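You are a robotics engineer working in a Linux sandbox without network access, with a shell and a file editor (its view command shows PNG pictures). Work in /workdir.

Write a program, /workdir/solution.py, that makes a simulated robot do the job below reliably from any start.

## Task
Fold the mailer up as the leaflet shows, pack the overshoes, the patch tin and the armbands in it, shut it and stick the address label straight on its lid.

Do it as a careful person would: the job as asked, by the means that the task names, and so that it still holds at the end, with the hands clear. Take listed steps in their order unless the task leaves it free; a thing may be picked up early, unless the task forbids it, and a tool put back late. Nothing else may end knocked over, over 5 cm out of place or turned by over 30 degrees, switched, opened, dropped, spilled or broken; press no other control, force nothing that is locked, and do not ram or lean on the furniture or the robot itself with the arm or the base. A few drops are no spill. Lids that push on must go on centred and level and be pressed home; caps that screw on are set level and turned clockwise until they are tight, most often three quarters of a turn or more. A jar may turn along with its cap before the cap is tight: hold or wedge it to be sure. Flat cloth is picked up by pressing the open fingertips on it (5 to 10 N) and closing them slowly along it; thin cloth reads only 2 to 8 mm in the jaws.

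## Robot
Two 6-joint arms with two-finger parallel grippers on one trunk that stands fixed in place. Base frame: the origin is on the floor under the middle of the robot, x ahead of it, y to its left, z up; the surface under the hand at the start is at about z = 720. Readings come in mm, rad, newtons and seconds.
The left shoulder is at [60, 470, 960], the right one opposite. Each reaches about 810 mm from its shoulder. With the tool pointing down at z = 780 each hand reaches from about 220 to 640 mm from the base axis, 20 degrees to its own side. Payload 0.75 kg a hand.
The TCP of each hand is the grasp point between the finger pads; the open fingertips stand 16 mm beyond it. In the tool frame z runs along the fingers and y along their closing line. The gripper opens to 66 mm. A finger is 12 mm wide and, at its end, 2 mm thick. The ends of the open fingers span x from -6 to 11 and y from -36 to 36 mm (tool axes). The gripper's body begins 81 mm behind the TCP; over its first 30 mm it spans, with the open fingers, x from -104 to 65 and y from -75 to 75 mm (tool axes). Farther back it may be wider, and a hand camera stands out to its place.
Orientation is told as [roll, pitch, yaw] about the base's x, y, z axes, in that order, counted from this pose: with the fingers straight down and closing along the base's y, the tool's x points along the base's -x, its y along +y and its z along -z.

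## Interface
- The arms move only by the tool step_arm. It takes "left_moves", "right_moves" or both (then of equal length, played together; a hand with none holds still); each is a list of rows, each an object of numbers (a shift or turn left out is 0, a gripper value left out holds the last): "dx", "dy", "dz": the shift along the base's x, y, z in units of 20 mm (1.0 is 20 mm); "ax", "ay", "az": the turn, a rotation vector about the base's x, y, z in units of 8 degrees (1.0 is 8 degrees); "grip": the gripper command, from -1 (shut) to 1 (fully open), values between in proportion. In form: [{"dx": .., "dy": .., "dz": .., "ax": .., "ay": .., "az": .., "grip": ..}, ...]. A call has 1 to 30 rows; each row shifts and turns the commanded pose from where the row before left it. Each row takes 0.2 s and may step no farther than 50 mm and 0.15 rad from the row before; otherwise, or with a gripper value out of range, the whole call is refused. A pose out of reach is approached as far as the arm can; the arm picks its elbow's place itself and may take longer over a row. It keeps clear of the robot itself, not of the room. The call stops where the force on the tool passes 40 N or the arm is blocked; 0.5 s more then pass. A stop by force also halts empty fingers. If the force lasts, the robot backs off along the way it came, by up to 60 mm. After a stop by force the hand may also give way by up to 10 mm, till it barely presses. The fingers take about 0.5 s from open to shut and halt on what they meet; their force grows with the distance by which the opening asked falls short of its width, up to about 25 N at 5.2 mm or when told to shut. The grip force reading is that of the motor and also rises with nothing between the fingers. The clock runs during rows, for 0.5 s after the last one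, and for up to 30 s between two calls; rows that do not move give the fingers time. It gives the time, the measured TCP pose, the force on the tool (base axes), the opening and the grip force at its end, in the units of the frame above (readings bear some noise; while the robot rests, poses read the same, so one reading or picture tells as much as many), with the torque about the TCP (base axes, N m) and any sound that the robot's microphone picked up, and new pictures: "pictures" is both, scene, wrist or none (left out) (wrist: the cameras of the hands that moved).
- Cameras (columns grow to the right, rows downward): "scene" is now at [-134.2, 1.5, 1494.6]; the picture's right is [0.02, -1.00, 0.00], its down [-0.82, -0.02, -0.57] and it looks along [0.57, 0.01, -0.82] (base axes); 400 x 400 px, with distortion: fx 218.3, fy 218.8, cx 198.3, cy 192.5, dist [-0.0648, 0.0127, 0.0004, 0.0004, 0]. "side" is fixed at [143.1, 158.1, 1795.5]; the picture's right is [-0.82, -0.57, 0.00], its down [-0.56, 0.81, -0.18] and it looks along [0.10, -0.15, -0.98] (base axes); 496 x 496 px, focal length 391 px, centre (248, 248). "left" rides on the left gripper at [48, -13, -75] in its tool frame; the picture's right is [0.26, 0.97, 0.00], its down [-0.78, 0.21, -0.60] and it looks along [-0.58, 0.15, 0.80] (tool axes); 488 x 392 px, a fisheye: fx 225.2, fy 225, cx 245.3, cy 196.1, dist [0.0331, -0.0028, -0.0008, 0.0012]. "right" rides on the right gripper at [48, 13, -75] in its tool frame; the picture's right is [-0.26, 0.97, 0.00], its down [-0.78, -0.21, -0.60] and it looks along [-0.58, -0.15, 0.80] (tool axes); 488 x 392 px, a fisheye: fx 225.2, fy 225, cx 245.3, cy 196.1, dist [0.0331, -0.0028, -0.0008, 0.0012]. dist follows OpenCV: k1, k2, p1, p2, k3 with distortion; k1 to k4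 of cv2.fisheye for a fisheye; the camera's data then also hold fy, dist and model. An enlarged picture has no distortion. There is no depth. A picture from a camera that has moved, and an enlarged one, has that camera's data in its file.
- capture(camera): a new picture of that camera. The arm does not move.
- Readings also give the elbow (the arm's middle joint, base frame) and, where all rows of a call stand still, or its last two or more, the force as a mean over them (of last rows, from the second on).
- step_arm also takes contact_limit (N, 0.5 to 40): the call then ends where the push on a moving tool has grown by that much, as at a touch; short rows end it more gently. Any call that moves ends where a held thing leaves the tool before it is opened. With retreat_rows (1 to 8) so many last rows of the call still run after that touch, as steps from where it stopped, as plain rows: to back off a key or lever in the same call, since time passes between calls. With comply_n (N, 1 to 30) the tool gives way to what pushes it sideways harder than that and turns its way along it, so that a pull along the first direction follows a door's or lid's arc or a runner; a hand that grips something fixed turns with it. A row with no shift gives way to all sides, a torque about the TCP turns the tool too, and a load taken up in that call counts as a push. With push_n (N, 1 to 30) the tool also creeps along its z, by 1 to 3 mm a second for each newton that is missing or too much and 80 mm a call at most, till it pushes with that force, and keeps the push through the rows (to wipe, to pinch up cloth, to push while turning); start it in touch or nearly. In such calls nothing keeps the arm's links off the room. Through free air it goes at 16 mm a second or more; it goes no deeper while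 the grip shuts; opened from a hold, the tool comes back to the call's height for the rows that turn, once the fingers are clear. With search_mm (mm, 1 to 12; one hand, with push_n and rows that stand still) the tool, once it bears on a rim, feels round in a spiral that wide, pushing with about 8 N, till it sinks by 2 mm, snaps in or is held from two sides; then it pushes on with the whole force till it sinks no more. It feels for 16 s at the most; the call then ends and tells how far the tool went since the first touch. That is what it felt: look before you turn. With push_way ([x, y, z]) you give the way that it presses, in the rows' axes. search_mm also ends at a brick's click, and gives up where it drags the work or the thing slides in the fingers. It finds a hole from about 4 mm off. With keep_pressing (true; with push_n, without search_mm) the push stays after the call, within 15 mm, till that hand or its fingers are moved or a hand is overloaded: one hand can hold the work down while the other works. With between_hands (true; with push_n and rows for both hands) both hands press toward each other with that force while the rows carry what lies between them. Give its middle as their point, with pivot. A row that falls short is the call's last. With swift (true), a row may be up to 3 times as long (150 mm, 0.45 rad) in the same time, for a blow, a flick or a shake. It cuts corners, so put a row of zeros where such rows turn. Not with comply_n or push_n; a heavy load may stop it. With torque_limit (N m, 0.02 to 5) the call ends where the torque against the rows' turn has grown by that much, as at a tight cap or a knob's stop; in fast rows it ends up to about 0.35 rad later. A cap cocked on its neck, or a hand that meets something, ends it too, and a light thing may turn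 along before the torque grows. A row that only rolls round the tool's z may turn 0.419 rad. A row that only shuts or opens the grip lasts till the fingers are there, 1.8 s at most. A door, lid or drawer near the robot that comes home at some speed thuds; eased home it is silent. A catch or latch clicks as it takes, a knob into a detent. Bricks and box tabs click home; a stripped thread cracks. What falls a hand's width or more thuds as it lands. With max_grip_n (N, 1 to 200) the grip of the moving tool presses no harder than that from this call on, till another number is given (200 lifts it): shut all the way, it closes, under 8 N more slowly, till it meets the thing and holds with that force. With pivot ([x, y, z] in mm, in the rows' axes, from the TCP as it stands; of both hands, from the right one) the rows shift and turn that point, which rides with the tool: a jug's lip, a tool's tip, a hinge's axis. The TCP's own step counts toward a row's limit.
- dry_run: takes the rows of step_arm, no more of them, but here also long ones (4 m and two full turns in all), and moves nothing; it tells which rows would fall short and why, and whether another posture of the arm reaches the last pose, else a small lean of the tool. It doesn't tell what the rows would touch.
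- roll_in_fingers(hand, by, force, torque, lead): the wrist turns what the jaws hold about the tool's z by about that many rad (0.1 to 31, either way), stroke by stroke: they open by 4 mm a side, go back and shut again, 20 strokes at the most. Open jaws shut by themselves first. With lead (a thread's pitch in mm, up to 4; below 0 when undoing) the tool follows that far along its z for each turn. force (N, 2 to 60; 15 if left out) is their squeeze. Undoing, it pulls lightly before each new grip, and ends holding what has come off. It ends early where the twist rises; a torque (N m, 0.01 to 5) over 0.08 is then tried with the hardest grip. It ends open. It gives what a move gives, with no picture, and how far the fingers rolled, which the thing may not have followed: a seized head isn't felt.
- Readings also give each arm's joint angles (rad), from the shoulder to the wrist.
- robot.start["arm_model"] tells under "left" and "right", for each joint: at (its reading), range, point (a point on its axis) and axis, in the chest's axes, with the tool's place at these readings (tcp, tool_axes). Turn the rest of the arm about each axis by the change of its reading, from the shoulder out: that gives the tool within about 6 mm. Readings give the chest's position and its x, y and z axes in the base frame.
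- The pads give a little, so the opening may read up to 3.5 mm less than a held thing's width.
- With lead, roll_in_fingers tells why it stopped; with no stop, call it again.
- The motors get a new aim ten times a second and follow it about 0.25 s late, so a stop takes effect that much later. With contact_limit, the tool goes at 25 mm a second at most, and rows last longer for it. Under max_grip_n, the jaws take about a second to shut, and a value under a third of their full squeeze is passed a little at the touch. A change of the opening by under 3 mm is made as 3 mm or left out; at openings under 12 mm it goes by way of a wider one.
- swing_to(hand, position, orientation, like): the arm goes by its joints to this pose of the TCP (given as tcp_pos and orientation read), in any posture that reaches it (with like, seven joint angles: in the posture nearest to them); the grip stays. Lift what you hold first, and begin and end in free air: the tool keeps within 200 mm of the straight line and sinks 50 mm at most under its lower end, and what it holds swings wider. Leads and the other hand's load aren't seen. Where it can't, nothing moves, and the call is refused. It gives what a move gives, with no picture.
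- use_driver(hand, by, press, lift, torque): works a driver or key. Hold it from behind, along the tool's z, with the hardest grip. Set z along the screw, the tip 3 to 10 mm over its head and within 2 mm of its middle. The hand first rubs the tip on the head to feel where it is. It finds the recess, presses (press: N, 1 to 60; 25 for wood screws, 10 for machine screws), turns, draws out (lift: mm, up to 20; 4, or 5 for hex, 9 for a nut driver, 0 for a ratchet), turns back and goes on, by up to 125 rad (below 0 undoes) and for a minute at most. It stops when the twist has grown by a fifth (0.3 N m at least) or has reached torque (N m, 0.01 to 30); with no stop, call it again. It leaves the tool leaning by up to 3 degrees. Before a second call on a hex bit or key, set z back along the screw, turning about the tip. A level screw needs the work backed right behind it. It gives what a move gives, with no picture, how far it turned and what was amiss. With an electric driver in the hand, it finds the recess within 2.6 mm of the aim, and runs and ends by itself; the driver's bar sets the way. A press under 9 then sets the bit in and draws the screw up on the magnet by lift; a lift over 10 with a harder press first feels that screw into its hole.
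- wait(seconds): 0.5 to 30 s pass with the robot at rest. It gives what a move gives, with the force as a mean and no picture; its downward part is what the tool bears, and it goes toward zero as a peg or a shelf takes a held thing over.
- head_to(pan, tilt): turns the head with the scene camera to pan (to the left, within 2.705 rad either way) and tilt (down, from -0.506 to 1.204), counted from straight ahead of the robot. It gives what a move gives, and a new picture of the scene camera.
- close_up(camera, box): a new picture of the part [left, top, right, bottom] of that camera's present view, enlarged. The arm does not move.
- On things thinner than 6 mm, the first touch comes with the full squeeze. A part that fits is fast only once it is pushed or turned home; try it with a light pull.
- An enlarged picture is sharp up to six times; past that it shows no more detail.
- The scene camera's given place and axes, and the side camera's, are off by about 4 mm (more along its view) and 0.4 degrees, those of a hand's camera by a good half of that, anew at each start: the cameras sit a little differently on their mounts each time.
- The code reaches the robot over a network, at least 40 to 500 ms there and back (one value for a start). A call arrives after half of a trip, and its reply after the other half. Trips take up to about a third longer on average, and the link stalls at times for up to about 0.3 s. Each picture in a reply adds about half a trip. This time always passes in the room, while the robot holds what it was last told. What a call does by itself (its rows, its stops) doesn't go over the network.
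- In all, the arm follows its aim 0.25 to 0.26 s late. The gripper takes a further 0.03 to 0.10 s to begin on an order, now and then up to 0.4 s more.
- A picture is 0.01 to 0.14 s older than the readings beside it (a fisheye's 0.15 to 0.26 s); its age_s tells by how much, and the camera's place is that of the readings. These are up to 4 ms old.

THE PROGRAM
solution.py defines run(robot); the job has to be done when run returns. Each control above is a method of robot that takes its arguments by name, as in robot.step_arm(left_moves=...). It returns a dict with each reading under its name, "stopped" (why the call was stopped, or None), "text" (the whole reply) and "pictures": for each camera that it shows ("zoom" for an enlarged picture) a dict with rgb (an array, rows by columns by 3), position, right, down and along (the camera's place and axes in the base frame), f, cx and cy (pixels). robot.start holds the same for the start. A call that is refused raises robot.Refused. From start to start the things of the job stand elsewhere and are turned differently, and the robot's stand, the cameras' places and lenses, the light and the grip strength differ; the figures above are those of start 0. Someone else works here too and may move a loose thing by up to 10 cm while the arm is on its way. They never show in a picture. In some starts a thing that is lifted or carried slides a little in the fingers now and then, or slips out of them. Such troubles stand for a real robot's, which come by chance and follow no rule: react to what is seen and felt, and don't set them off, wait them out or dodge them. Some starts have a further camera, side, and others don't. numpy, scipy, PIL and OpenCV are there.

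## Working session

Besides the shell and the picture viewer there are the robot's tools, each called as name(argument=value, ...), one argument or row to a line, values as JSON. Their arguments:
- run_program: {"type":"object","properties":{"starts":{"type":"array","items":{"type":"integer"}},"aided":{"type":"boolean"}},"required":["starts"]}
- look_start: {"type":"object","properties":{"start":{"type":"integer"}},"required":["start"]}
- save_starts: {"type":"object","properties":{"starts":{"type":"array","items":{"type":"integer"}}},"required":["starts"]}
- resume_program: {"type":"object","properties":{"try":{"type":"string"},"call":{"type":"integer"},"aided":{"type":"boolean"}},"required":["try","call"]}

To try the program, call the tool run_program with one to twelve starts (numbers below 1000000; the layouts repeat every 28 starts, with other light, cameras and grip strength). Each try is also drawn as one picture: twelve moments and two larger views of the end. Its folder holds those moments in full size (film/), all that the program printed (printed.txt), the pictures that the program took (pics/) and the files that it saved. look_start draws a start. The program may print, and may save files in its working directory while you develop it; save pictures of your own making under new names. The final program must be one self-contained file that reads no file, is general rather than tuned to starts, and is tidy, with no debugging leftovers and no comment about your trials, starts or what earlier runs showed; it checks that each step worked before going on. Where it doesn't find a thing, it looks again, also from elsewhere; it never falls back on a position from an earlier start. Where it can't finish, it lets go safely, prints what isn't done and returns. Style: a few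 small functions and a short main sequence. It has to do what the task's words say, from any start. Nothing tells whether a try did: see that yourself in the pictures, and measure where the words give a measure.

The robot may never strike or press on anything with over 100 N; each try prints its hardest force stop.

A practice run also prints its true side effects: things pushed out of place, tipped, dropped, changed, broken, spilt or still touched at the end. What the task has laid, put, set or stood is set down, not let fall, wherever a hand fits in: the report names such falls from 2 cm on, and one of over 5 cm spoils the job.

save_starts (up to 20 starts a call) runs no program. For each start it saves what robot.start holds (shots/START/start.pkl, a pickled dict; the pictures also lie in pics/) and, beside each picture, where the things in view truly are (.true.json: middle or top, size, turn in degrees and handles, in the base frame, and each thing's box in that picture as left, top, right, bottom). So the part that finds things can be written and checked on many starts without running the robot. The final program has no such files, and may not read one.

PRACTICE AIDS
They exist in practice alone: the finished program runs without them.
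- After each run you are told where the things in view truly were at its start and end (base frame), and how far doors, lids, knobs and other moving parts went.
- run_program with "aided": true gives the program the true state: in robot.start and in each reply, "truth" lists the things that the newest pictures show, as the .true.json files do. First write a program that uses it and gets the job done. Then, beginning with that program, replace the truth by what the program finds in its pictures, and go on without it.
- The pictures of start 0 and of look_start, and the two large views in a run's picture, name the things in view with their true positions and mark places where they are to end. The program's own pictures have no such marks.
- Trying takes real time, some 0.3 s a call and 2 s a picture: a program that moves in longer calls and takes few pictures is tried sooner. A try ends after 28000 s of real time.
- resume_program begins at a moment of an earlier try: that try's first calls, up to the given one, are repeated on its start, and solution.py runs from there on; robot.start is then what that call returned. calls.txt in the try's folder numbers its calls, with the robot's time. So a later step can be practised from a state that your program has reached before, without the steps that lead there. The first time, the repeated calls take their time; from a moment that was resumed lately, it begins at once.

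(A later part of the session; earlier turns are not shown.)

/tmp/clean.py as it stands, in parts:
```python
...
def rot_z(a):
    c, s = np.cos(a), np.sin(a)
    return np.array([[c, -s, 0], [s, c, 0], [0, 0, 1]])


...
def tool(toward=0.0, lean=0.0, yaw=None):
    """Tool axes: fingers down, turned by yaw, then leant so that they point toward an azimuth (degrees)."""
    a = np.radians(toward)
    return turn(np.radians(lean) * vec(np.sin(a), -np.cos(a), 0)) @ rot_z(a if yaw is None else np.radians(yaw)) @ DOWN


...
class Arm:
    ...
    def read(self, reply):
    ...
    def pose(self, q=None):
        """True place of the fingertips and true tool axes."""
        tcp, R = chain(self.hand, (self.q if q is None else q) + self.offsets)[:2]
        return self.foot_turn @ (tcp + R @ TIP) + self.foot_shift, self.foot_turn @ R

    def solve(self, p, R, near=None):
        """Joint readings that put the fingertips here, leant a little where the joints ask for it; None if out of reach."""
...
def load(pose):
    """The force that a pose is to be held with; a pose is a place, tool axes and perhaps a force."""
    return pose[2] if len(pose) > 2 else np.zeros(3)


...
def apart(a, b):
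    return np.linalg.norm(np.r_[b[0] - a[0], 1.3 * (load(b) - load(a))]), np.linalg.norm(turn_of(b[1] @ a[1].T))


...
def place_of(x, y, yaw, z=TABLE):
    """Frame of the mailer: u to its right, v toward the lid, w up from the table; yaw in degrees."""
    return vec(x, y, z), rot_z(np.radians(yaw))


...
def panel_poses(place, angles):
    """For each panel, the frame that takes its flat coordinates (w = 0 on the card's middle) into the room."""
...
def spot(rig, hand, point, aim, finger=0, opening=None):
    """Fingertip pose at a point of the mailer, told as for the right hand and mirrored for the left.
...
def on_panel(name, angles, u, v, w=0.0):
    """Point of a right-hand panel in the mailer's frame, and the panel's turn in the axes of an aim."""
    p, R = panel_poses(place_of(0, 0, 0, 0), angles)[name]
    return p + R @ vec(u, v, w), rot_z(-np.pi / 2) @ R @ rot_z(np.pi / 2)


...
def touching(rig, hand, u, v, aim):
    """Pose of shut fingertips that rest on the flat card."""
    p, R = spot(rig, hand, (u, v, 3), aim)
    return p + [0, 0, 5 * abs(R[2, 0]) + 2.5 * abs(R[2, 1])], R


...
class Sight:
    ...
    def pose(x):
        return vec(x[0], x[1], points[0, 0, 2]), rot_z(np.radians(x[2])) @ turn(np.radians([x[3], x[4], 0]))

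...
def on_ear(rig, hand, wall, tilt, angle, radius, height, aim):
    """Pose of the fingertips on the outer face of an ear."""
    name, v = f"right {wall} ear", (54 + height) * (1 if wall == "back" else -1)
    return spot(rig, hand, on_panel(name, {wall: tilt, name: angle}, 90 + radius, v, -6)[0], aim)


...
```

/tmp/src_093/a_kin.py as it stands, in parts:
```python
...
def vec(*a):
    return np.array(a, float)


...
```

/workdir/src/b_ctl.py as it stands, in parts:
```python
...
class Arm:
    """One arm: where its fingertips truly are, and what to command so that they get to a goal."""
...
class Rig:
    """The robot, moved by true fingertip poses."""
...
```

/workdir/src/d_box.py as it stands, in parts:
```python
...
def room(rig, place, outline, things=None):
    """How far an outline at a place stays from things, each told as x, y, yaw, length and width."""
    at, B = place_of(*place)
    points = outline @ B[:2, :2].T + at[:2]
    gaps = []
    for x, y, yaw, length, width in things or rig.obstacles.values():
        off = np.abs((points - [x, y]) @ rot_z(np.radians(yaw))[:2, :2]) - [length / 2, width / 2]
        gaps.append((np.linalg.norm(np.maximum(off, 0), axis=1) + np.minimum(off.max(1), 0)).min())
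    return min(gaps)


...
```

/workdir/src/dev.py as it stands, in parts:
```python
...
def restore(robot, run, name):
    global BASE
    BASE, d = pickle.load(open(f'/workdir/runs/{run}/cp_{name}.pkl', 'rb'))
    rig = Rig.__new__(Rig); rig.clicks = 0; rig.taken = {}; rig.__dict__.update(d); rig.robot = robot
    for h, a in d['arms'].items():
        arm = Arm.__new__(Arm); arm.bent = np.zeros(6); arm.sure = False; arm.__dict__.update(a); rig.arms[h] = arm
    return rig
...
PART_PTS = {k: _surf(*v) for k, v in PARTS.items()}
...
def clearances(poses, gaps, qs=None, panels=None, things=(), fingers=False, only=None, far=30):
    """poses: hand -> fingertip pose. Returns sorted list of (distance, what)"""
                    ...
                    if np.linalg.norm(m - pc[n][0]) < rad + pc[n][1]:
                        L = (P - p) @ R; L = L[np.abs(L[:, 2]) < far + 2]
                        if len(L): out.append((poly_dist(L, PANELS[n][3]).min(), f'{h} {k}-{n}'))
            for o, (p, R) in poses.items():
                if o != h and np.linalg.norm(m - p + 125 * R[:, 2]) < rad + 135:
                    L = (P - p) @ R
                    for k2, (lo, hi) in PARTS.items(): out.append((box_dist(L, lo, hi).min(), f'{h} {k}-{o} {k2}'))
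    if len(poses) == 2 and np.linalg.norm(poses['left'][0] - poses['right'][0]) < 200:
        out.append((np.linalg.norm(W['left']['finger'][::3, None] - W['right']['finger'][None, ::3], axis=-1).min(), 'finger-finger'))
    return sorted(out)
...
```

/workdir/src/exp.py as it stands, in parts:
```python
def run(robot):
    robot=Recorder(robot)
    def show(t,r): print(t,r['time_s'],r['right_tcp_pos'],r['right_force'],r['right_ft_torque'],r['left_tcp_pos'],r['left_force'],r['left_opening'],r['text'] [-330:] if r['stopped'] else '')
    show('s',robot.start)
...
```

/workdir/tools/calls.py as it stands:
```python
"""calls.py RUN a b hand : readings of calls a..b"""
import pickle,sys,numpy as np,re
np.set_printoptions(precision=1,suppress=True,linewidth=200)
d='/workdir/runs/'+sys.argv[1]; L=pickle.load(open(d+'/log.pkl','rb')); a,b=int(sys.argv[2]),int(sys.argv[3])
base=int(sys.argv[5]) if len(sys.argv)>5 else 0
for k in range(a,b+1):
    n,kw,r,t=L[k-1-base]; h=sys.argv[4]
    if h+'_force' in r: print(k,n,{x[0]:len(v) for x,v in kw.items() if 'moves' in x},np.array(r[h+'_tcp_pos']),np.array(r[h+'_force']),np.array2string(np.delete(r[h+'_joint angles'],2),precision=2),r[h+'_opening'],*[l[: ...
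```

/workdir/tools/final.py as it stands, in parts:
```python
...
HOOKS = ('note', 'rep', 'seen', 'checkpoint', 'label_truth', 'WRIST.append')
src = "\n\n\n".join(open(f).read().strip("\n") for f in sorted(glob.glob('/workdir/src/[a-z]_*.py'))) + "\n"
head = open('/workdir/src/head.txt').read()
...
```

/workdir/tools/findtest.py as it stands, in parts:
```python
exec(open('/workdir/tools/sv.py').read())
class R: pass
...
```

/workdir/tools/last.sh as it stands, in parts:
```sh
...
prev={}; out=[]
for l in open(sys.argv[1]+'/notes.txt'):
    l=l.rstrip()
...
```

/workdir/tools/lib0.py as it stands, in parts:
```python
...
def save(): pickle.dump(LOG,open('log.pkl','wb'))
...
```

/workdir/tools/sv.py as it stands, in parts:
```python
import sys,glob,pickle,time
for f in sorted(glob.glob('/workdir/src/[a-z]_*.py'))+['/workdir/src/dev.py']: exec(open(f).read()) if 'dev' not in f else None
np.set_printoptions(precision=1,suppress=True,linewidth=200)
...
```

```bash
cd /workdir && cat > tools/near.py <<'EOF'
"""near.py RUN... : where hands came close to the feeder / board / leaflet / deck in a run (from the call log)"""
import sys,pickle,re,glob,numpy as np
sys.path.insert(0,'/workdir'); sys.path.insert(0,'/workdir/tools')
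src=''.join(open(f).read()+'\n' for f in sorted(glob.glob('/workdir/src/[a-z]_*.py'))+['/workdir/src/dev.py']); exec(src)
for run in sys.argv[1:]:
  for d in sorted(glob.glob('/workdir/runs/'+run+'*')):
    L=pickle.load(open(d+'/log.pkl','rb')); n0,cp=pickle.load(open(d+'/cp_survey.pkl','rb'))
    notes=[(int(m.group(1)),m.group(2)) for m in re.finditer(r'\[(\d+)\] (?:SEE (?!approach)|CHECKPOINT )(\w+)',open(d+'/notes.txt').read())]
    arms={}
    for h,a in cp['arms'].items(): arms[h]=Arm.__new__(Arm); arms[h].__dict__.update(a)
    f=cp['obstacles']['feeder']; things=[('feeder',vec(f[0],f[1],757),(120,118,75),f[2])]
    worst={}; prev={h:a.q for h,a in arms.items()}
    for k,(n,kw,r,t) in enumerate(L):
        if k<n0 or 'left_tcp_pos' not in r: continue
        for a in arms.values(): a.read(r)
        hs=[h for h in arms if h+'_moves' in kw]
        if not hs: continue
        for s in (0.33,0.66,1):
            qs={h:prev[h]+s*(a.q-prev[h]) for h,a in arms.items()}
            for dist,w in clearances({h:a.pose(qs[h]) for h,a in arms.items()},{h:a.gap for h,a in arms.items()},qs,things=things,only=hs,far=15)[:3]:
                if dist<6 and not w.endswith('finger-finger'):
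                    nxt=next((x for c,x in notes if c>=k+1),'')
                    key=(nxt,w.replace('right','R').replace('left','L')); worst[key]=min(worst.get(key,(99,)),(round(dist),k+1))
        prev={h:a.q for h,a in arms.items()}
    print(d.split('/')[-1],np.round(f[:3]),'; '.join(f'{a}:{b} {v[0]}@{v[1]}' for (a,b),v in worst.items()))
EOF
python3 tools/near.py 095
```

```text
095_start112 [ 379. -374. -108.] pry:R d405-L rail -4@101; pry:L rail-R d405 -2@91; pry:L finger-R d405 6@101; raise_back_wall:R rail-deck 2@114; roll_side:L rail-R fish 3@275; roll_side:R rail-L fish 2@333; s13:R finger-feeder 1@534
095_start113 [ 489. -220.  -79.] fold_ear:R fish-feeder -12@178; roll_side:L rail-R fish 3@255; roll_side:R rail-L fish 2@314; s12:R finger-feeder 3@493; s13:R finger-feeder 2@511
095_start114 [ 442. -395.  -89.] roll_side:L rail-R fish 3@254; roll_side:R rail-L fish 3@316; s13:R finger-feeder 1@506
095_start115 [ 383. -425. -125.] roll_side:L rail-R fish 3@259; roll_side:R rail-L fish 2@317; s13:R finger-feeder 3@531
095_start116 [ 363. -289. -102.] roll_side:L rail-R fish 1@252; roll_side:R fish-L rail 5@254; roll_side:R rail-L fish 2@338; s13:R finger-feeder 2@533
095_start117 [ 443. -200.  -87.] 
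095_start118 [ 393. -230.  -82.] fold_ear:R fish-feeder 0@183; roll_side:L rail-R fish 2@260; roll_side:R finger-feeder 5@316; roll_side:R rail-L fish 3@322; s12:R finger-feeder 1@510; s13:R finger-feeder -1@527; s14:R rail-feeder -5@540; s16:R finger-feeder -5@599
095_start119 [ 423. -211.  -87.] fold_ear:R fish-feeder -2@189; roll_side:L rail-R fish 1@266; roll_side:R rail-L fish 2@323; s12:R finger-feeder 1@514; s13:R finger-feeder 2@531; s14:R rail-feeder -10@544; s16:R finger-feeder -4@603
095_start120 [ 413. -326. -109.] roll_side:L rail-R fish 2@269; roll_side:R rail-L fish 2@321; s13:R finger-feeder 1@519
095_start130 [ 502. -241. -110.] pry:R d405-L rail 2@90; pry:L rail-R d405 4@90; fold_ear:R fish-feeder -12@187; roll_side:L rail-R fish 2@264; roll_side:R fish-L rail 5@266; roll_side:R rail-L fish 2@320; s13:R finger-feeder 2@522
```

```bash
cd /workdir && for a in "113 177 180" "130 186 189" "114 176 179" "119 188 191"; do set -- $a; python3 tools/calls.py 095_start$1 $2 $3 right | cut -c1-120; echo; done; python3 - <<'EOF'
import pickle,numpy as np,json,glob
from PIL import Image
L,W=pickle.load(open('/workdir/runs/095_start130/looks.pkl','rb'))
fs=sorted(glob.glob('/workdir/runs/095_start130/pics/*zoom*.png'))
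print(len(fs),fs[:8])
t=json.load(open(sorted(glob.glob('/workdir/shots/9/pics/*side*.true.json'))[0])) if glob.glob('/workdir/shots/9/pics/*side*.true.json') else json.load(open(sorted(glob.glob('/workdir/shots/9/pics/*.true.json'))[0]))
print([x for x in (t if isinstance(t,list) else t.get('things',[])) if 'feeder' in x['name']])
L,W=pickle.load(open('/workdir/runs/095_start119/looks.pkl','rb'))
ims=[Image.open(fs[6]).convert('RGB').resize((500,500)),Image.open(sorted(glob.glob('/workdir/runs/095_start119/pics/*right*.png'))[2]).convert('RGB').resize((622,500))]
Image.fromarray(np.hstack([np.array(i) for i in ims])).save('/tmp/m.png')
EOF
```

```text
177 step_arm {'r': 6} [390.2 -97.  858.3] [2.1 0.8 5.9] [ 0.76  0.39  1.85  0.48  0.46 -0.92] 0.0
178 step_arm {'r': 14} [464.6 -86.4 770.4] [-1.9 -2.6  4.8] [ 0.58  0.81  1.43  0.81  0.75 -1.4 ] 0.0
179 step_arm {'r': 29} [414.2 -28.5 760.9] [-8.7 -6.6  8.8] [ 0.85  0.77  1.84  2.84  0.46 -2.77] 0.0
180 wait {} [415.9 -28.4 761.5] [-5.2 -4.6  6.1] [ 0.84  0.78  1.84  2.84  0.46 -2.77] 0.0

186 step_arm {'r': 7} [ 388.1 -109.7  854.1] [1.2 1.  5.2] [ 0.74  0.38  1.87  0.47  0.48 -1.08] 0.0
187 step_arm {'r': 14} [459.2 -92.8 765.4] [1.6 1.6 4.2] [ 0.57  0.82  1.43  0.79  0.78 -1.54] 0.0
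188 step_arm {'r': 28} [404.2 -36.9 761.9] [-8.  -6.2  8.3] [ 0.82  0.75  1.89  2.66  0.5  -2.76] 0.0
189 wait {} [406.2 -36.2 762.5] [-5.8 -4.3  5.8] [ 0.82  0.76  1.88  2.66  0.5  -2.76] 0.0

176 step_arm {'r': 7} [ 388.3 -172.4  857.4] [3.  2.4 6.1] [ 0.6   0.28  2.04  0.69  0.51 -1.25] 0.0
177 step_arm {'r': 14} [ 462.8 -153.5  774.1] [4.7 2.  4.7] [ 0.44  0.74  1.6   0.91  0.81 -1.63] 0.0
178 step_arm {'r': 27} [ 426.3 -103.5  770.1] [-9.4 -5.3  9.2] [ 0.68  0.7   2.05  2.7   0.67 -2.75] 0.0
179 wait {} [ 428.1 -103.4  770.7] [-5.5 -2.6  6.7] [ 0.68  0.7   2.05  2.7   0.67 -2.75] 0.0

188 step_arm {'r': 6} [396.6 -81.6 850.5] [-2.9 -1.8  3.8] [ 0.76  0.46  1.74  0.49  0.56 -0.98] 0.0
189 step_arm {'r': 14} [469.9 -63.2 772.4] [5.3 2.1 3. ] [ 0.59  0.89  1.29  0.82  0.85 -1.43] 0.0
190 step_arm {'r': 29} [437.9 -13.9 770.2] [-9.8 -8.8  8. ] [ 0.82  0.81  1.75  2.77  0.47 -2.76] 0.0
191 wait {} [438.9 -13.1 770.8] [-5.9 -4.5  6.2] [ 0.82  0.81  1.75  2.77  0.47 -2.76] 0.0

80 ['/workdir/runs/095_start130/pics/004_zoom.png', '/workdir/runs/095_start130/pics/005_zoom.png', '/workdir/runs/095_start130/pics/006_zoom.png', '/workdir/runs/095_start130/pics/007_zoom.png', '/workdir/runs/095_start130/pics/008_zoom.png', '/workdir/runs/095_start130/pics/064_zoom.png', '/workdir/runs/095_start130/pics/065_zoom.png', '/workdir/runs/095_start130/pics/067_zoom.png']
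[]
```

View /tmp/m.png

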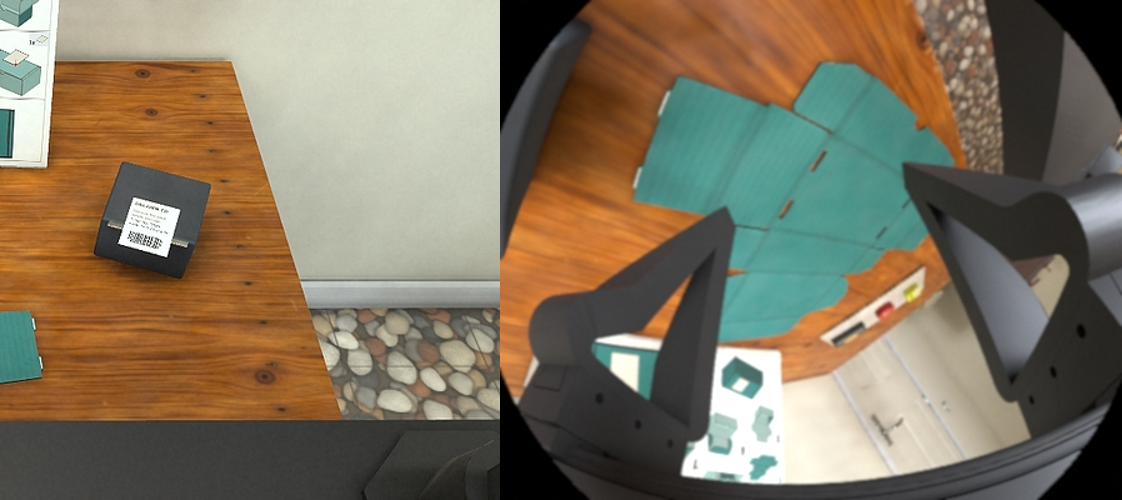

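```bash
cd /workdir && cat > tools/off.py <<'EOF'
import sys,pickle,glob,numpy as np,itertools
src=''.join(open(f).read()+'\n' for f in sorted(glob.glob('/workdir/src/[a-z]_*.py'))+['/workdir/src/dev.py']); exec(src)
def mkrig(blank,angles={}):
    class R: start=pickle.load(open('/workdir/shots/9/start.pkl','rb'))
    rig=Rig(R); rig.blank=vec(*blank); rig.angles=dict(angles); return rig
def clear(rig,poses,gaps,fingers=True,skip=(),n=4,only=None,things=()):
    qs={h:rig.arms[h].solve(*p[:2]) for h,p in poses.items()}
    c=clearances({h:p[:2] for h,p in poses.items()},gaps,qs,panel_poses(place_of(*rig.blank),rig.angles),things=things,fingers=fingers,only=only)
    return [(round(d),w) for d,w in c if not any(s in w for s in skip)][:n]
def ik(rig,h,p):
    q=rig.arms[h].solve(*p[:2])
    return None if q is None else (np.round(q,2).tolist(), round(np.degrees(apart(rig.arms[h].pose(q),p)[1])))
EOF
python3 - <<'EOF'
exec(open('/workdir/tools/off.py').read())
rig=mkrig((380,60,-95),{'back':82,'front':48,'right back ear':-8})
for w in [(84,-45,44,38,(104,34,95)),(84,-35,44,40,(104,26,95)),(84,-35,46,40,(100,24,70)),(84,-35,46,40,(104,30,140)),(84,-35,46,40,(110,30,60)),(84,-35,46,40,(104,28,120)),(84,-35,46,40,(115,26,100)),(85,0,44,38,(80,30,82)),(85,0,44,38,(85,26,82))]:
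    p=on_ear(rig,'right','back',*w); z={k:round((v@p[1].T+p[0])[:,2].min()-720) for k,v in PART_PTS.items() if k in('fish','stalk','rail')}
    print(w,z,clear(rig,{'right':p},{'right':0},skip=('finger-right back ear','table'),n=3),ik(rig,'right',p)[0][3:])
print()
for y in (-100,0,90):
  rig=mkrig((380,y,-92),{'back':84})
  for a in (48,56,64,72):
    for sw in (0.6,):
      rig.angles.update({'front':a,'left front ear':54})
      p,R=on_panel("right front ear",{"front":a,"right front ear":54},103,-99)
      P=spot(rig,'left',p,R@rot_z(np.radians(-sw*a))@tool(90,90,0)); H=touching(rig,'right',32,-20,(80,32,175))
      print(y,a,sw,ik(rig,'left',P),clear(rig,{'left':P,'right':H},{'left':2,'right':0},skip=('finger-left front','finger-base','finger-front'),n=3))
EOF
```

```text
(84, -45, 44, 38, (104, 34, 95)) {'rail': 97, 'fish': 66, 'stalk': 87} [(0, 'right finger-right wing'), (3, 'right d405-flap'), (9, 'right d405-right wing')] [0.75, 0.83, -1.46]
(84, -35, 44, 40, (104, 26, 95)) {'rail': 110, 'fish': 82, 'stalk': 103} [(0, 'right finger-right wing'), (3, 'right d405-flap'), (5, 'right d405-right wing')] [0.54, 0.85, -1.26]
(84, -35, 46, 40, (100, 24, 70)) {'rail': 103, 'fish': 85, 'stalk': 106} [(0, 'right finger-right wing'), (2, 'right rail-right wing'), (19, 'right d405-right wing')] [0.48, 0.83, -0.78]
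(84, -35, 46, 40, (104, 30, 140)) {'rail': 91, 'fish': 76, 'stalk': 97} [(9, 'right d405-right wing'), (10, 'right finger-right wing'), (20, 'right rail-right wing')] [0.66, 0.82, -2.16]
(84, -35, 46, 40, (110, 30, 60)) {'rail': 85, 'fish': 78, 'stalk': 99} [(4, 'right rail-right wing'), (11, 'right finger-right wing'), (36, 'right motor-right wing')] [0.63, 0.92, -0.73]
(84, -35, 46, 40, (104, 28, 120)) {'rail': 104, 'fish': 78, 'stalk': 99} [(6, 'right finger-right wing'), (7, 'right d405-lid'), (8, 'right d405-flap')] [0.6, 0.84, -1.75]
(84, -35, 46, 40, (115, 26, 100)) {'rail': 107, 'fish': 81, 'stalk': 103} [(0, 'right finger-right wing'), (5, 'right d405-flap'), (6, 'right d405-lid')] [0.53, 0.99, -1.31]
(85, 0, 44, 38, (80, 30, 82)) {'rail': 110, 'fish': 77, 'stalk': 98} [(7, 'right finger-right wing'), (11, 'right d405-flap'), (12, 'right d405-right wing')] [0.7, 0.46, -1.23]
(85, 0, 44, 38, (85, 26, 82)) {'rail': 114, 'fish': 83, 'stalk': 105} [(2, 'right d405-flap'), (3, 'right finger-right wing'), (9, 'right d405-right wing')] [0.55, 0.57, -1.06]

-100 48 0.6 ([0.88, 0.73, 1.58, 0.84, 0.73, 0.63], 0) [(24, 'right rail-right front ear'), (25, 'right finger-right front ear'), (27, 'right d405-front')]
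-100 56 0.6 ([0.86, 0.76, 1.5, 0.78, 0.82, 0.75], 0) [(18, 'right rail-right front ear'), (20, 'right finger-right front ear'), (22, 'right d405-front')]
-100 64 0.6 ([0.85, 0.8, 1.41, 0.73, 0.92, 0.86], 0) [(13, 'right rail-right front ear'), (15, 'right finger-right front ear'), (20, 'right d405-front')]
-100 72 0.6 ([0.83, 0.85, 1.31, 0.7, 1.03, 0.96], 0) [(8, 'right rail-right front ear'), (9, 'right finger-right front ear'), (20, 'left rail-left wing')]
0 48 0.6 ([0.72, 0.58, 1.92, 0.96, 0.7, 0.32], 0) [(24, 'right rail-right front ear'), (25, 'right finger-right front ear'), (27, 'right d405-front')]
0 56 0.6 ([0.7, 0.6, 1.85, 0.87, 0.78, 0.46], 0) [(18, 'right rail-right front ear'), (20, 'right finger-right front ear'), (22, 'right d405-front')]
0 64 0.6 ([0.69, 0.63, 1.77, 0.8, 0.87, 0.59], 0) [(13, 'right rail-right front ear'), (15, 'right finger-right front ear'), (20, 'right d405-front')]
0 72 0.6 ([0.68, 0.67, 1.69, 0.74, 0.96, 0.7], 0) [(8, 'right rail-right front ear'), (9, 'right finger-right front ear'), (20, 'left rail-left wing')]
90 48 0.6 ([0.52, 0.48, 2.13, 0.98, 0.73, 0.07], 0) [(24, 'right rail-right front ear'), (25, 'right finger-right front ear'), (27, 'right d405-front')]
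90 56 0.6 ([0.51, 0.5, 2.07, 0.88, 0.79, 0.23], 0) [(18, 'right rail-right front ear'), (20, 'right finger-right front ear'), (22, 'right d405-front')]
90 64 0.6 ([0.5, 0.53, 2.0, 0.8, 0.87, 0.37], 0) [(13, 'right rail-right front ear'), (15, 'right finger-right front ear'), (20, 'right d405-front')]
90 72 0.6 ([0.5, 0.56, 1.92, 0.73, 0.95, 0.5], 0) [(8, 'right rail-right front ear'), (9, 'right finger-right front ear'), (20, 'left rail-left wing')]
```

```bash
cd /workdir; ls; wc -l src/*; cat src/b_ctl.py
```

```text
old_e_fold_A.py
old_e_fold_B.py
old_e_fold_C.py
old_f_sides.py
old_f_sides2.py
pics
runs
shots
solution.py
src
start0
tools
    96 src/a_kin.py
   235 src/b_ctl.py
   318 src/c_vis.py
   216 src/d_box.py
   190 src/dev.py
   304 src/e_look.py
     5 src/exp.py
   247 src/f_fold.py
     3 src/full.txt
   134 src/g_sides.py
   101 src/h_pack.py
     5 src/head.txt
   167 src/i_lid.py
   114 src/j_label.py
    74 src/k_main.py
  2209 total
# ---------------------------------------------------------------- moving the arms

class Arm:
    """One arm: where its fingertips truly are, and what to command so that they get to a goal."""

    def __init__(self, hand, reply):
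        self.hand = hand
        self.set_errors(np.zeros(18))
        self.opening = 66.0
        self.q = np.delete(reply[hand + "_joint angles"], 2)
        self.command = (reply[hand + "_tcp_pos"] + vec(0, 0, 4), DOWN)
        self.drift = np.zeros(6)        # what the joints' commands are off by, learned in free motion
        self.bent = np.zeros(6)         # what they are ahead by in order to exert a force
        self.read(reply)
        self.aim = self.q
        self.goal = self.pose()
        self.sure = True                # whether the commanded pose is known exactly

    def read(self, reply):
        tcp = np.array(reply[self.hand + "_tcp_pos"])
        R = Rotation.from_euler("xyz", reply[self.hand + "_orientation"]).as_matrix() @ DOWN
        told = np.delete(reply[self.hand + "_joint angles"], 2)
        fine = joints_for(self.hand, tcp, R, told)
        self.q = told if fine is None or np.abs(fine - told).max() > 0.02 else fine
        self.gap = reply[self.hand + "_opening"]
        self.force = np.array(reply[self.hand + "_force"])

    def set_errors(self, errors):
        """Joint offsets, shift and turn of the arm's foot, shift and turn of its camera (mm, degrees)."""
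        self.offsets, self.mount = np.radians(errors[:6]), errors[12:]
        self.foot_turn = turn(np.radians(errors[9:12]))
        foot = vec(60, -470 * SIDE[self.hand], 960)
        self.foot_shift = errors[6:9] + foot - self.foot_turn @ foot

    def pose(self, q=None):
        """True place of the fingertips and true tool axes."""
        tcp, R = chain(self.hand, (self.q if q is None else q) + self.offsets)[:2]
        return self.foot_turn @ (tcp + R @ TIP) + self.foot_shift, self.foot_turn @ R

    def solve(self, p, R, near=None):
        """Joint readings that put the fingertips here, leant a little where the joints ask for it; None if out of reach."""
        back = self.foot_turn.T
        q = joints_for(self.hand, back @ (p - R @ TIP - self.foot_shift), back @ R)
        if q is not None:
            q = q - self.offsets
            if np.all((q > LIMITS[0]) & (q < LIMITS[1])) and (near is None or np.abs(q - near).max() < 1.5):
                return q
        if near is None:
            out = unit((p - vec(60, -470 * SIDE[self.hand], 0)) * [1, 1, 0])
            near = q if q is not None else self.solve(p - 40 * out, R)

        def misfit(q):
            at, axes = self.pose(q)
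            return np.r_[at - p, 10 * turn_of(axes @ R.T), 0.3 * (q - near)]

        if near is not None:
            fit = least_squares(misfit, np.clip(near, LIMITS[0] + 1e-3, LIMITS[1] - 1e-3), bounds=LIMITS, x_scale=0.1, max_nfev=25)
            if np.linalg.norm(fit.fun[:3]) < 1 and np.linalg.norm(fit.fun[3:6]) < 5:
                return fit.x

    def joints(self, pose, near=None):
        q = self.solve(*pose[:2], near)
        if q is None:
            raise Trouble(f"the {self.hand} hand cannot reach {pose[0].round()}")
        return q

    def slack(self):
        """By how much each joint's command leads the joint."""
        told = joints_for(self.hand, *self.command, self.q)
        return np.zeros(6) if told is None else told - self.q - self.drift - self.bent

    def commands(self, path):
        """Command poses for a path of joint angles and fingertip forces: each joint is led by its friction and its load."""
        lead, before, out = np.clip(self.slack(), -FRICTION, FRICTION), self.q + self.bent, []
        for q, force in path:
            tcp, _, points, axes = chain(self.hand, q)
            give = np.cross(axes, tcp - points) / STIFFNESS[:, None]
            self.bent = give @ force
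            bias = 5 * (give[:, :2] @ force[:2]) * [1, 0, 1, 1, 1, 1] + [0, force[2] < -1, 0, 0, 0, 0]
            lead = np.clip(lead + 12 * (q + self.bent - before) + bias, -FRICTION, FRICTION)
            before = q + self.bent
            out.append(chain(self.hand, before + lead + self.drift)[:2])
        self.lead, self.aim = lead, path[-1][0]
        return out

    def learn(self):
        """After a free motion: put what is left of the error down to the commands."""
        slack = self.slack()
        sliding = np.abs(self.lead) > 0.99 * FRICTION
        extra = np.where(sliding, slack - self.lead, slack - np.clip(slack, -FRICTION, FRICTION))
        self.drift += 0.8 * np.clip(extra, -0.03, 0.03)


def load(pose):
    """The force that a pose is to be held with; a pose is a place, tool axes and perhaps a force."""
    return pose[2] if len(pose) > 2 else np.zeros(3)


def between(a, b, t):
    return a[0] + t * (b[0] - a[0]), turn(t * turn_of(b[1] @ a[1].T)) @ a[1], load(a) + t * (load(b) - load(a))


def apart(a, b):
    return np.linalg.norm(np.r_[b[0] - a[0], 1.3 * (load(b) - load(a))]), np.linalg.norm(turn_of(b[1] @ a[1].T))


class Rig:
    """The robot, moved by true fingertip poses."""

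    def __init__(self, robot):
        self.robot = robot
        self.arms = {hand: Arm(hand, robot.start) for hand in SIDE}
        self.clicks = 0
        self.blank = None       # the mailer's place: x, y and yaw
        self.angles = {}        # how far its creases are folded
        self.taken = {}         # for a hand that carries something, the pose in which it took it

    def angle(self, crease):
        return self.angles.get(crease, 0.0)

    def call(self, name, **args):
        try:
            reply = getattr(self.robot, name)(**args)
        except self.robot.Refused as why:
            raise Trouble(f"{name} was refused: {why}")
        self.clicks += sum(line.count("click") for line in reply["text"].splitlines() if line.startswith("heard"))
        if "left_tcp_pos" in reply:
            for arm in self.arms.values():
                arm.read(reply)
        return reply

    def play(self, paths, jaws={}):
        """Send joint paths of equal length, one row for each point; jaws gives openings to reach on the way."""
        poses = {hand: self.arms[hand].commands(path) for hand, path in paths.items()}
        rows = {hand: [] for hand in paths}
        at = {hand: self.arms[hand].command for hand in paths}
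        count = len(next(iter(poses.values())))
        for k in range(count):
            for hand, mm in jaws.items():
                self.arms[hand].opening += (mm - self.arms[hand].opening) / (count - k)
            gaps = [apart(at[hand], poses[hand][k]) for hand in paths]
            parts = int(max(max(d / 48, a / 0.145) for d, a in gaps)) + 1
            for hand in paths:
                shift, spin = poses[hand][k][0] - at[hand][0], turn_of(poses[hand][k][1] @ at[hand][1].T)
                values = np.r_[shift / 20 / parts, np.degrees(spin) / 8 / parts, self.arms[hand].opening / 33 - 1]
                rows[hand] += [dict(zip(("dx", "dy", "dz", "ax", "ay", "az", "grip"), values.tolist()))] * parts
                at[hand] = poses[hand][k]
        for k in range(0, len(next(iter(rows.values()))), 30):
            reply = self.call("step_arm", **{hand + "_moves": r[k:k + 30] for hand, r in rows.items()})
            if reply["stopped"] or "out of reach" in reply["text"]:
                for hand in SIDE if reply["stopped"] else paths:
                    arm = self.arms[hand]
                    arm.command, arm.goal, arm.aim = chain(hand, arm.q)[:2], arm.pose(), arm.q
                    arm.drift, arm.bent, arm.sure = np.zeros(6), np.zeros(6), False
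                why = str(reply["stopped"] or "out of reach")
                raise (Slipped if "left the tool" in why else Trouble)("the arm was stopped: " + why)
        for hand in paths:
            self.arms[hand].command = at[hand]
        return reply

    def move(self, step=20.0, free=True, jaws={}, **ways):
        """Move hands along straight lines through fingertip poses; each hand gets equally many."""
        ways = {hand: [self.arms[hand].goal] + (w if isinstance(w, list) else [w]) for hand, w in ways.items()}
        paths = {hand: [] for hand in ways}
        for k in range(1, len(next(iter(ways.values())))):
            gaps = [apart(w[k - 1], w[k]) for w in ways.values()]
            n = int(max(max(d / step, a / min(0.13, step / 100)) for d, a in gaps)) + 1
            t = 0.0
            while t < 0.9999:
                now = {hand: paths[hand][-1][0] if paths[hand] else self.arms[hand].aim for hand in ways}
                for part in (1 / n, 0.5 / n, 0.25 / n):
                    later = min(1.0, t + part)
                    then = {hand: self.arms[hand].joints(between(w[k - 1], w[k], later), now[hand]) for hand, w in ways.items()}
                    if max(np.abs(then[hand] - now[hand]).max() for hand in ways) < 0.2:
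                        break
                t = later
                for hand, w in ways.items():
                    paths[hand].append((then[hand], between(w[k - 1], w[k], t)[2]))
        reply = self.play(paths, jaws)
        for hand, w in ways.items():
            self.arms[hand].goal = w[-1]
            if free is True or (free and hand in free):
                self.arms[hand].learn()
        return reply

    def work(self, step=8.0, jaws={}, **ways):
        """Move hands that are in touch with card, which may come and go between their fingers."""
        ends = {hand: arm.goal for hand, arm in self.arms.items()}
        ends.update({hand: w[-1] if isinstance(w, list) else w for hand, w in ways.items()})
        for _ in range(4):
            try:
                return self.move(step, False, jaws, **ways)
            except Slipped:
                ways = ends

    def pin_command(self, hand):
        """A stop leaves the commanded pose known only roughly; give it anew."""
        arm = self.arms[hand]
        if not arm.sure:
            tcp, R = chain(hand, arm.q)[:2]
            self.call("swing_to", hand=hand, position=(tcp + [0, 0, 4]).tolist(),
                      orientation=Rotation.from_matrix(R @ DOWN).as_euler("xyz").tolist(), like=np.insert(arm.q, 2, 0).tolist())
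            arm.command, arm.drift, arm.sure = (tcp + [0, 0, 4], R), np.zeros(6), True

    def swing(self, **goals):
        """Move hands through free air by their joints, with the wrist in its usual posture."""
        for hand in goals:
            self.pin_command(hand)
        ends = {hand: self.arms[hand].joints(goal) for hand, goal in goals.items()}
        n = int(max(np.max(np.abs(q - self.arms[hand].q) / [0.07, 0.07, 0.08, 0.13, 0.13, 0.13])
                    for hand, q in ends.items())) + 1
        self.play({hand: [(q, np.zeros(3)) for q in np.linspace(self.arms[hand].q, end, n + 1)[1:]] for hand, end in ends.items()})
        for hand, goal in goals.items():
            self.arms[hand].goal = goal
            self.arms[hand].learn()

    def miss(self, hand):
        return self.arms[hand].pose()[0] - self.arms[hand].goal[0]

    def settle(self, *hands, within=1.0, tries=4):
        """Correct free hands until they are at their goals."""
        for _ in range(tries):
            off = [hand for hand in hands if np.linalg.norm(self.miss(hand)) > within]
            if not off:
                return
            self.move(**{hand: self.arms[hand].goal for hand in off})

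    def grip(self, force=200, **openings):
        """Set the jaws' opening in mm and their greatest force, with the arms at rest."""
        for hand, mm in openings.items():
            self.arms[hand].opening = float(np.clip(mm, 0, 66))
        return self.call("step_arm", **{hand + "_moves": [{"grip": self.arms[hand].opening / 33 - 1}] * 2
                                        for hand in openings}, max_grip_n=force)
```

```bash
cd /workdir; cat src/k_main.py; cat src/head.txt; cat src/full.txt; cat tools/mk.sh
```

```text
# ---------------------------------------------------------------- the job

# the steps in their order: what each does, its function with its arguments, and the creases that it moves
STEPS = [
    ("stand the back wall up", (stand_back_wall,), ("back", "left wing")),
    ("stand the front wall up", (stand_front_wall,), ("front", "left front ear")),
    *[(f"fold the {hand} back ear in", (fold_back_ear, hand), (f"{hand} back ear",)) for hand in ("right", "left")],
    *[(f"fold the {hand} side", (fold_side, hand), ("front", f"{hand} front ear", f"{hand} outer", f"{hand} top"))
      for hand in ("left", "right")],
    *[(f"pack the {name}", (pack, name), ()) for name in GOODS],
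    *[(f"fold the {hand} wing in", (fold_lid_side, hand), ("flap", f"{hand} wing")) for hand in ("left", "right")],
    ("shut the lid", (shut_lid,), ()),
    ("take the label", (take_label,), ()),
    ("lay the label on the lid", (lay_label,), ()),
    ("press the label on", (rub_label,), ()),
    ("see that the lid stays shut", (keep_shut,), ()),
    ("see that the label is straight", (check_label,), ())]


def withdraw(rig):
    """Let go of the card and take both hands to rest, the more open one first."""
    for hand in sorted(SIDE, key=lambda hand: -rig.arms[hand].gap // 12):
        arm = rig.arms[hand]
        if np.linalg.norm(arm.pose()[0] - REST[hand][0]) > 30:
            try:
                rig.work(**{hand: arm.pose()})
                if 0.8 < arm.gap < 60 and hand not in rig.taken:
                    rig.grip(**{hand: 66 if arm.pose()[0][2] < TABLE + 30 else max(36, arm.opening)})
                rig.work(step=10, **{hand: [shifted(backed(arm.pose(), back), vec(0, 0, up)) for back, up in ((35, 5), (50, 70))]})
            except Trouble:
                pass
            rig.swing(**{hand: REST[hand]})


def attempt(rig, words, step, creases):
    """Do a step; if it goes wrong, let go, see how things stand and do what is left of it."""
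    for again in range(4):
        try:
            if again:
                withdraw(rig)
                look(rig, *creases)
            return step[0](rig, *step[1:])
        except Trouble as why:
            print(f"Trying to {words}: {why}."); note('AGAIN', caller_of(why), why)
    raise Trouble("it did not work in four tries")


def give_up(rig):
    """Put back what a hand still carries, and leave the work alone."""
    try:
        withdraw(rig)
        for hand, pose in list(rig.taken.items()):
            rig.swing(**{hand: shifted(pose, vec(0, 0, 90))})
            rig.work(**{hand: shifted(pose, vec(0, 0, 2))})
            rig.grip(**{hand: 66 if hand == "left" else 20})
            del rig.taken[hand]
            withdraw(rig)
    except Trouble as why:
        print(f"Could not withdraw: {why}.")


def main(robot):
    rig, left = Rig(robot), list(STEPS)
    try:
        survey(rig); checkpoint(rig, 'survey')
        while left:
            attempt(rig, *left[0])
            left.pop(0); checkpoint(rig, f's{len(STEPS) - len(left)}')
        withdraw(rig)
        print("The mailer is folded, packed, shut and labelled.")
    except Exception as why:
        note(traceback.format_exc())
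        give_up(rig)
        print(f"Stopped: {why}. Not done: " + "; ".join(words for words, _, _ in left) + ".")
"""Fold a roll-end mailer, pack three things in it, shut it and label its lid.

The flat blank serves to calibrate both arms and the cameras. From then on the head's camera follows the mailer's place
and the angles of its creases; one hand holds the card while the other folds it. Lengths are in mm, forces in newtons.
"""
def run(robot):
    try: main(Recorder(robot))
    finally: dev_save()
cd /workdir; cat src/[a-z]_*.py src/dev.py src/exp.py > solution.py; python3 -c "import ast;ast.parse(open('solution.py').read())"
```

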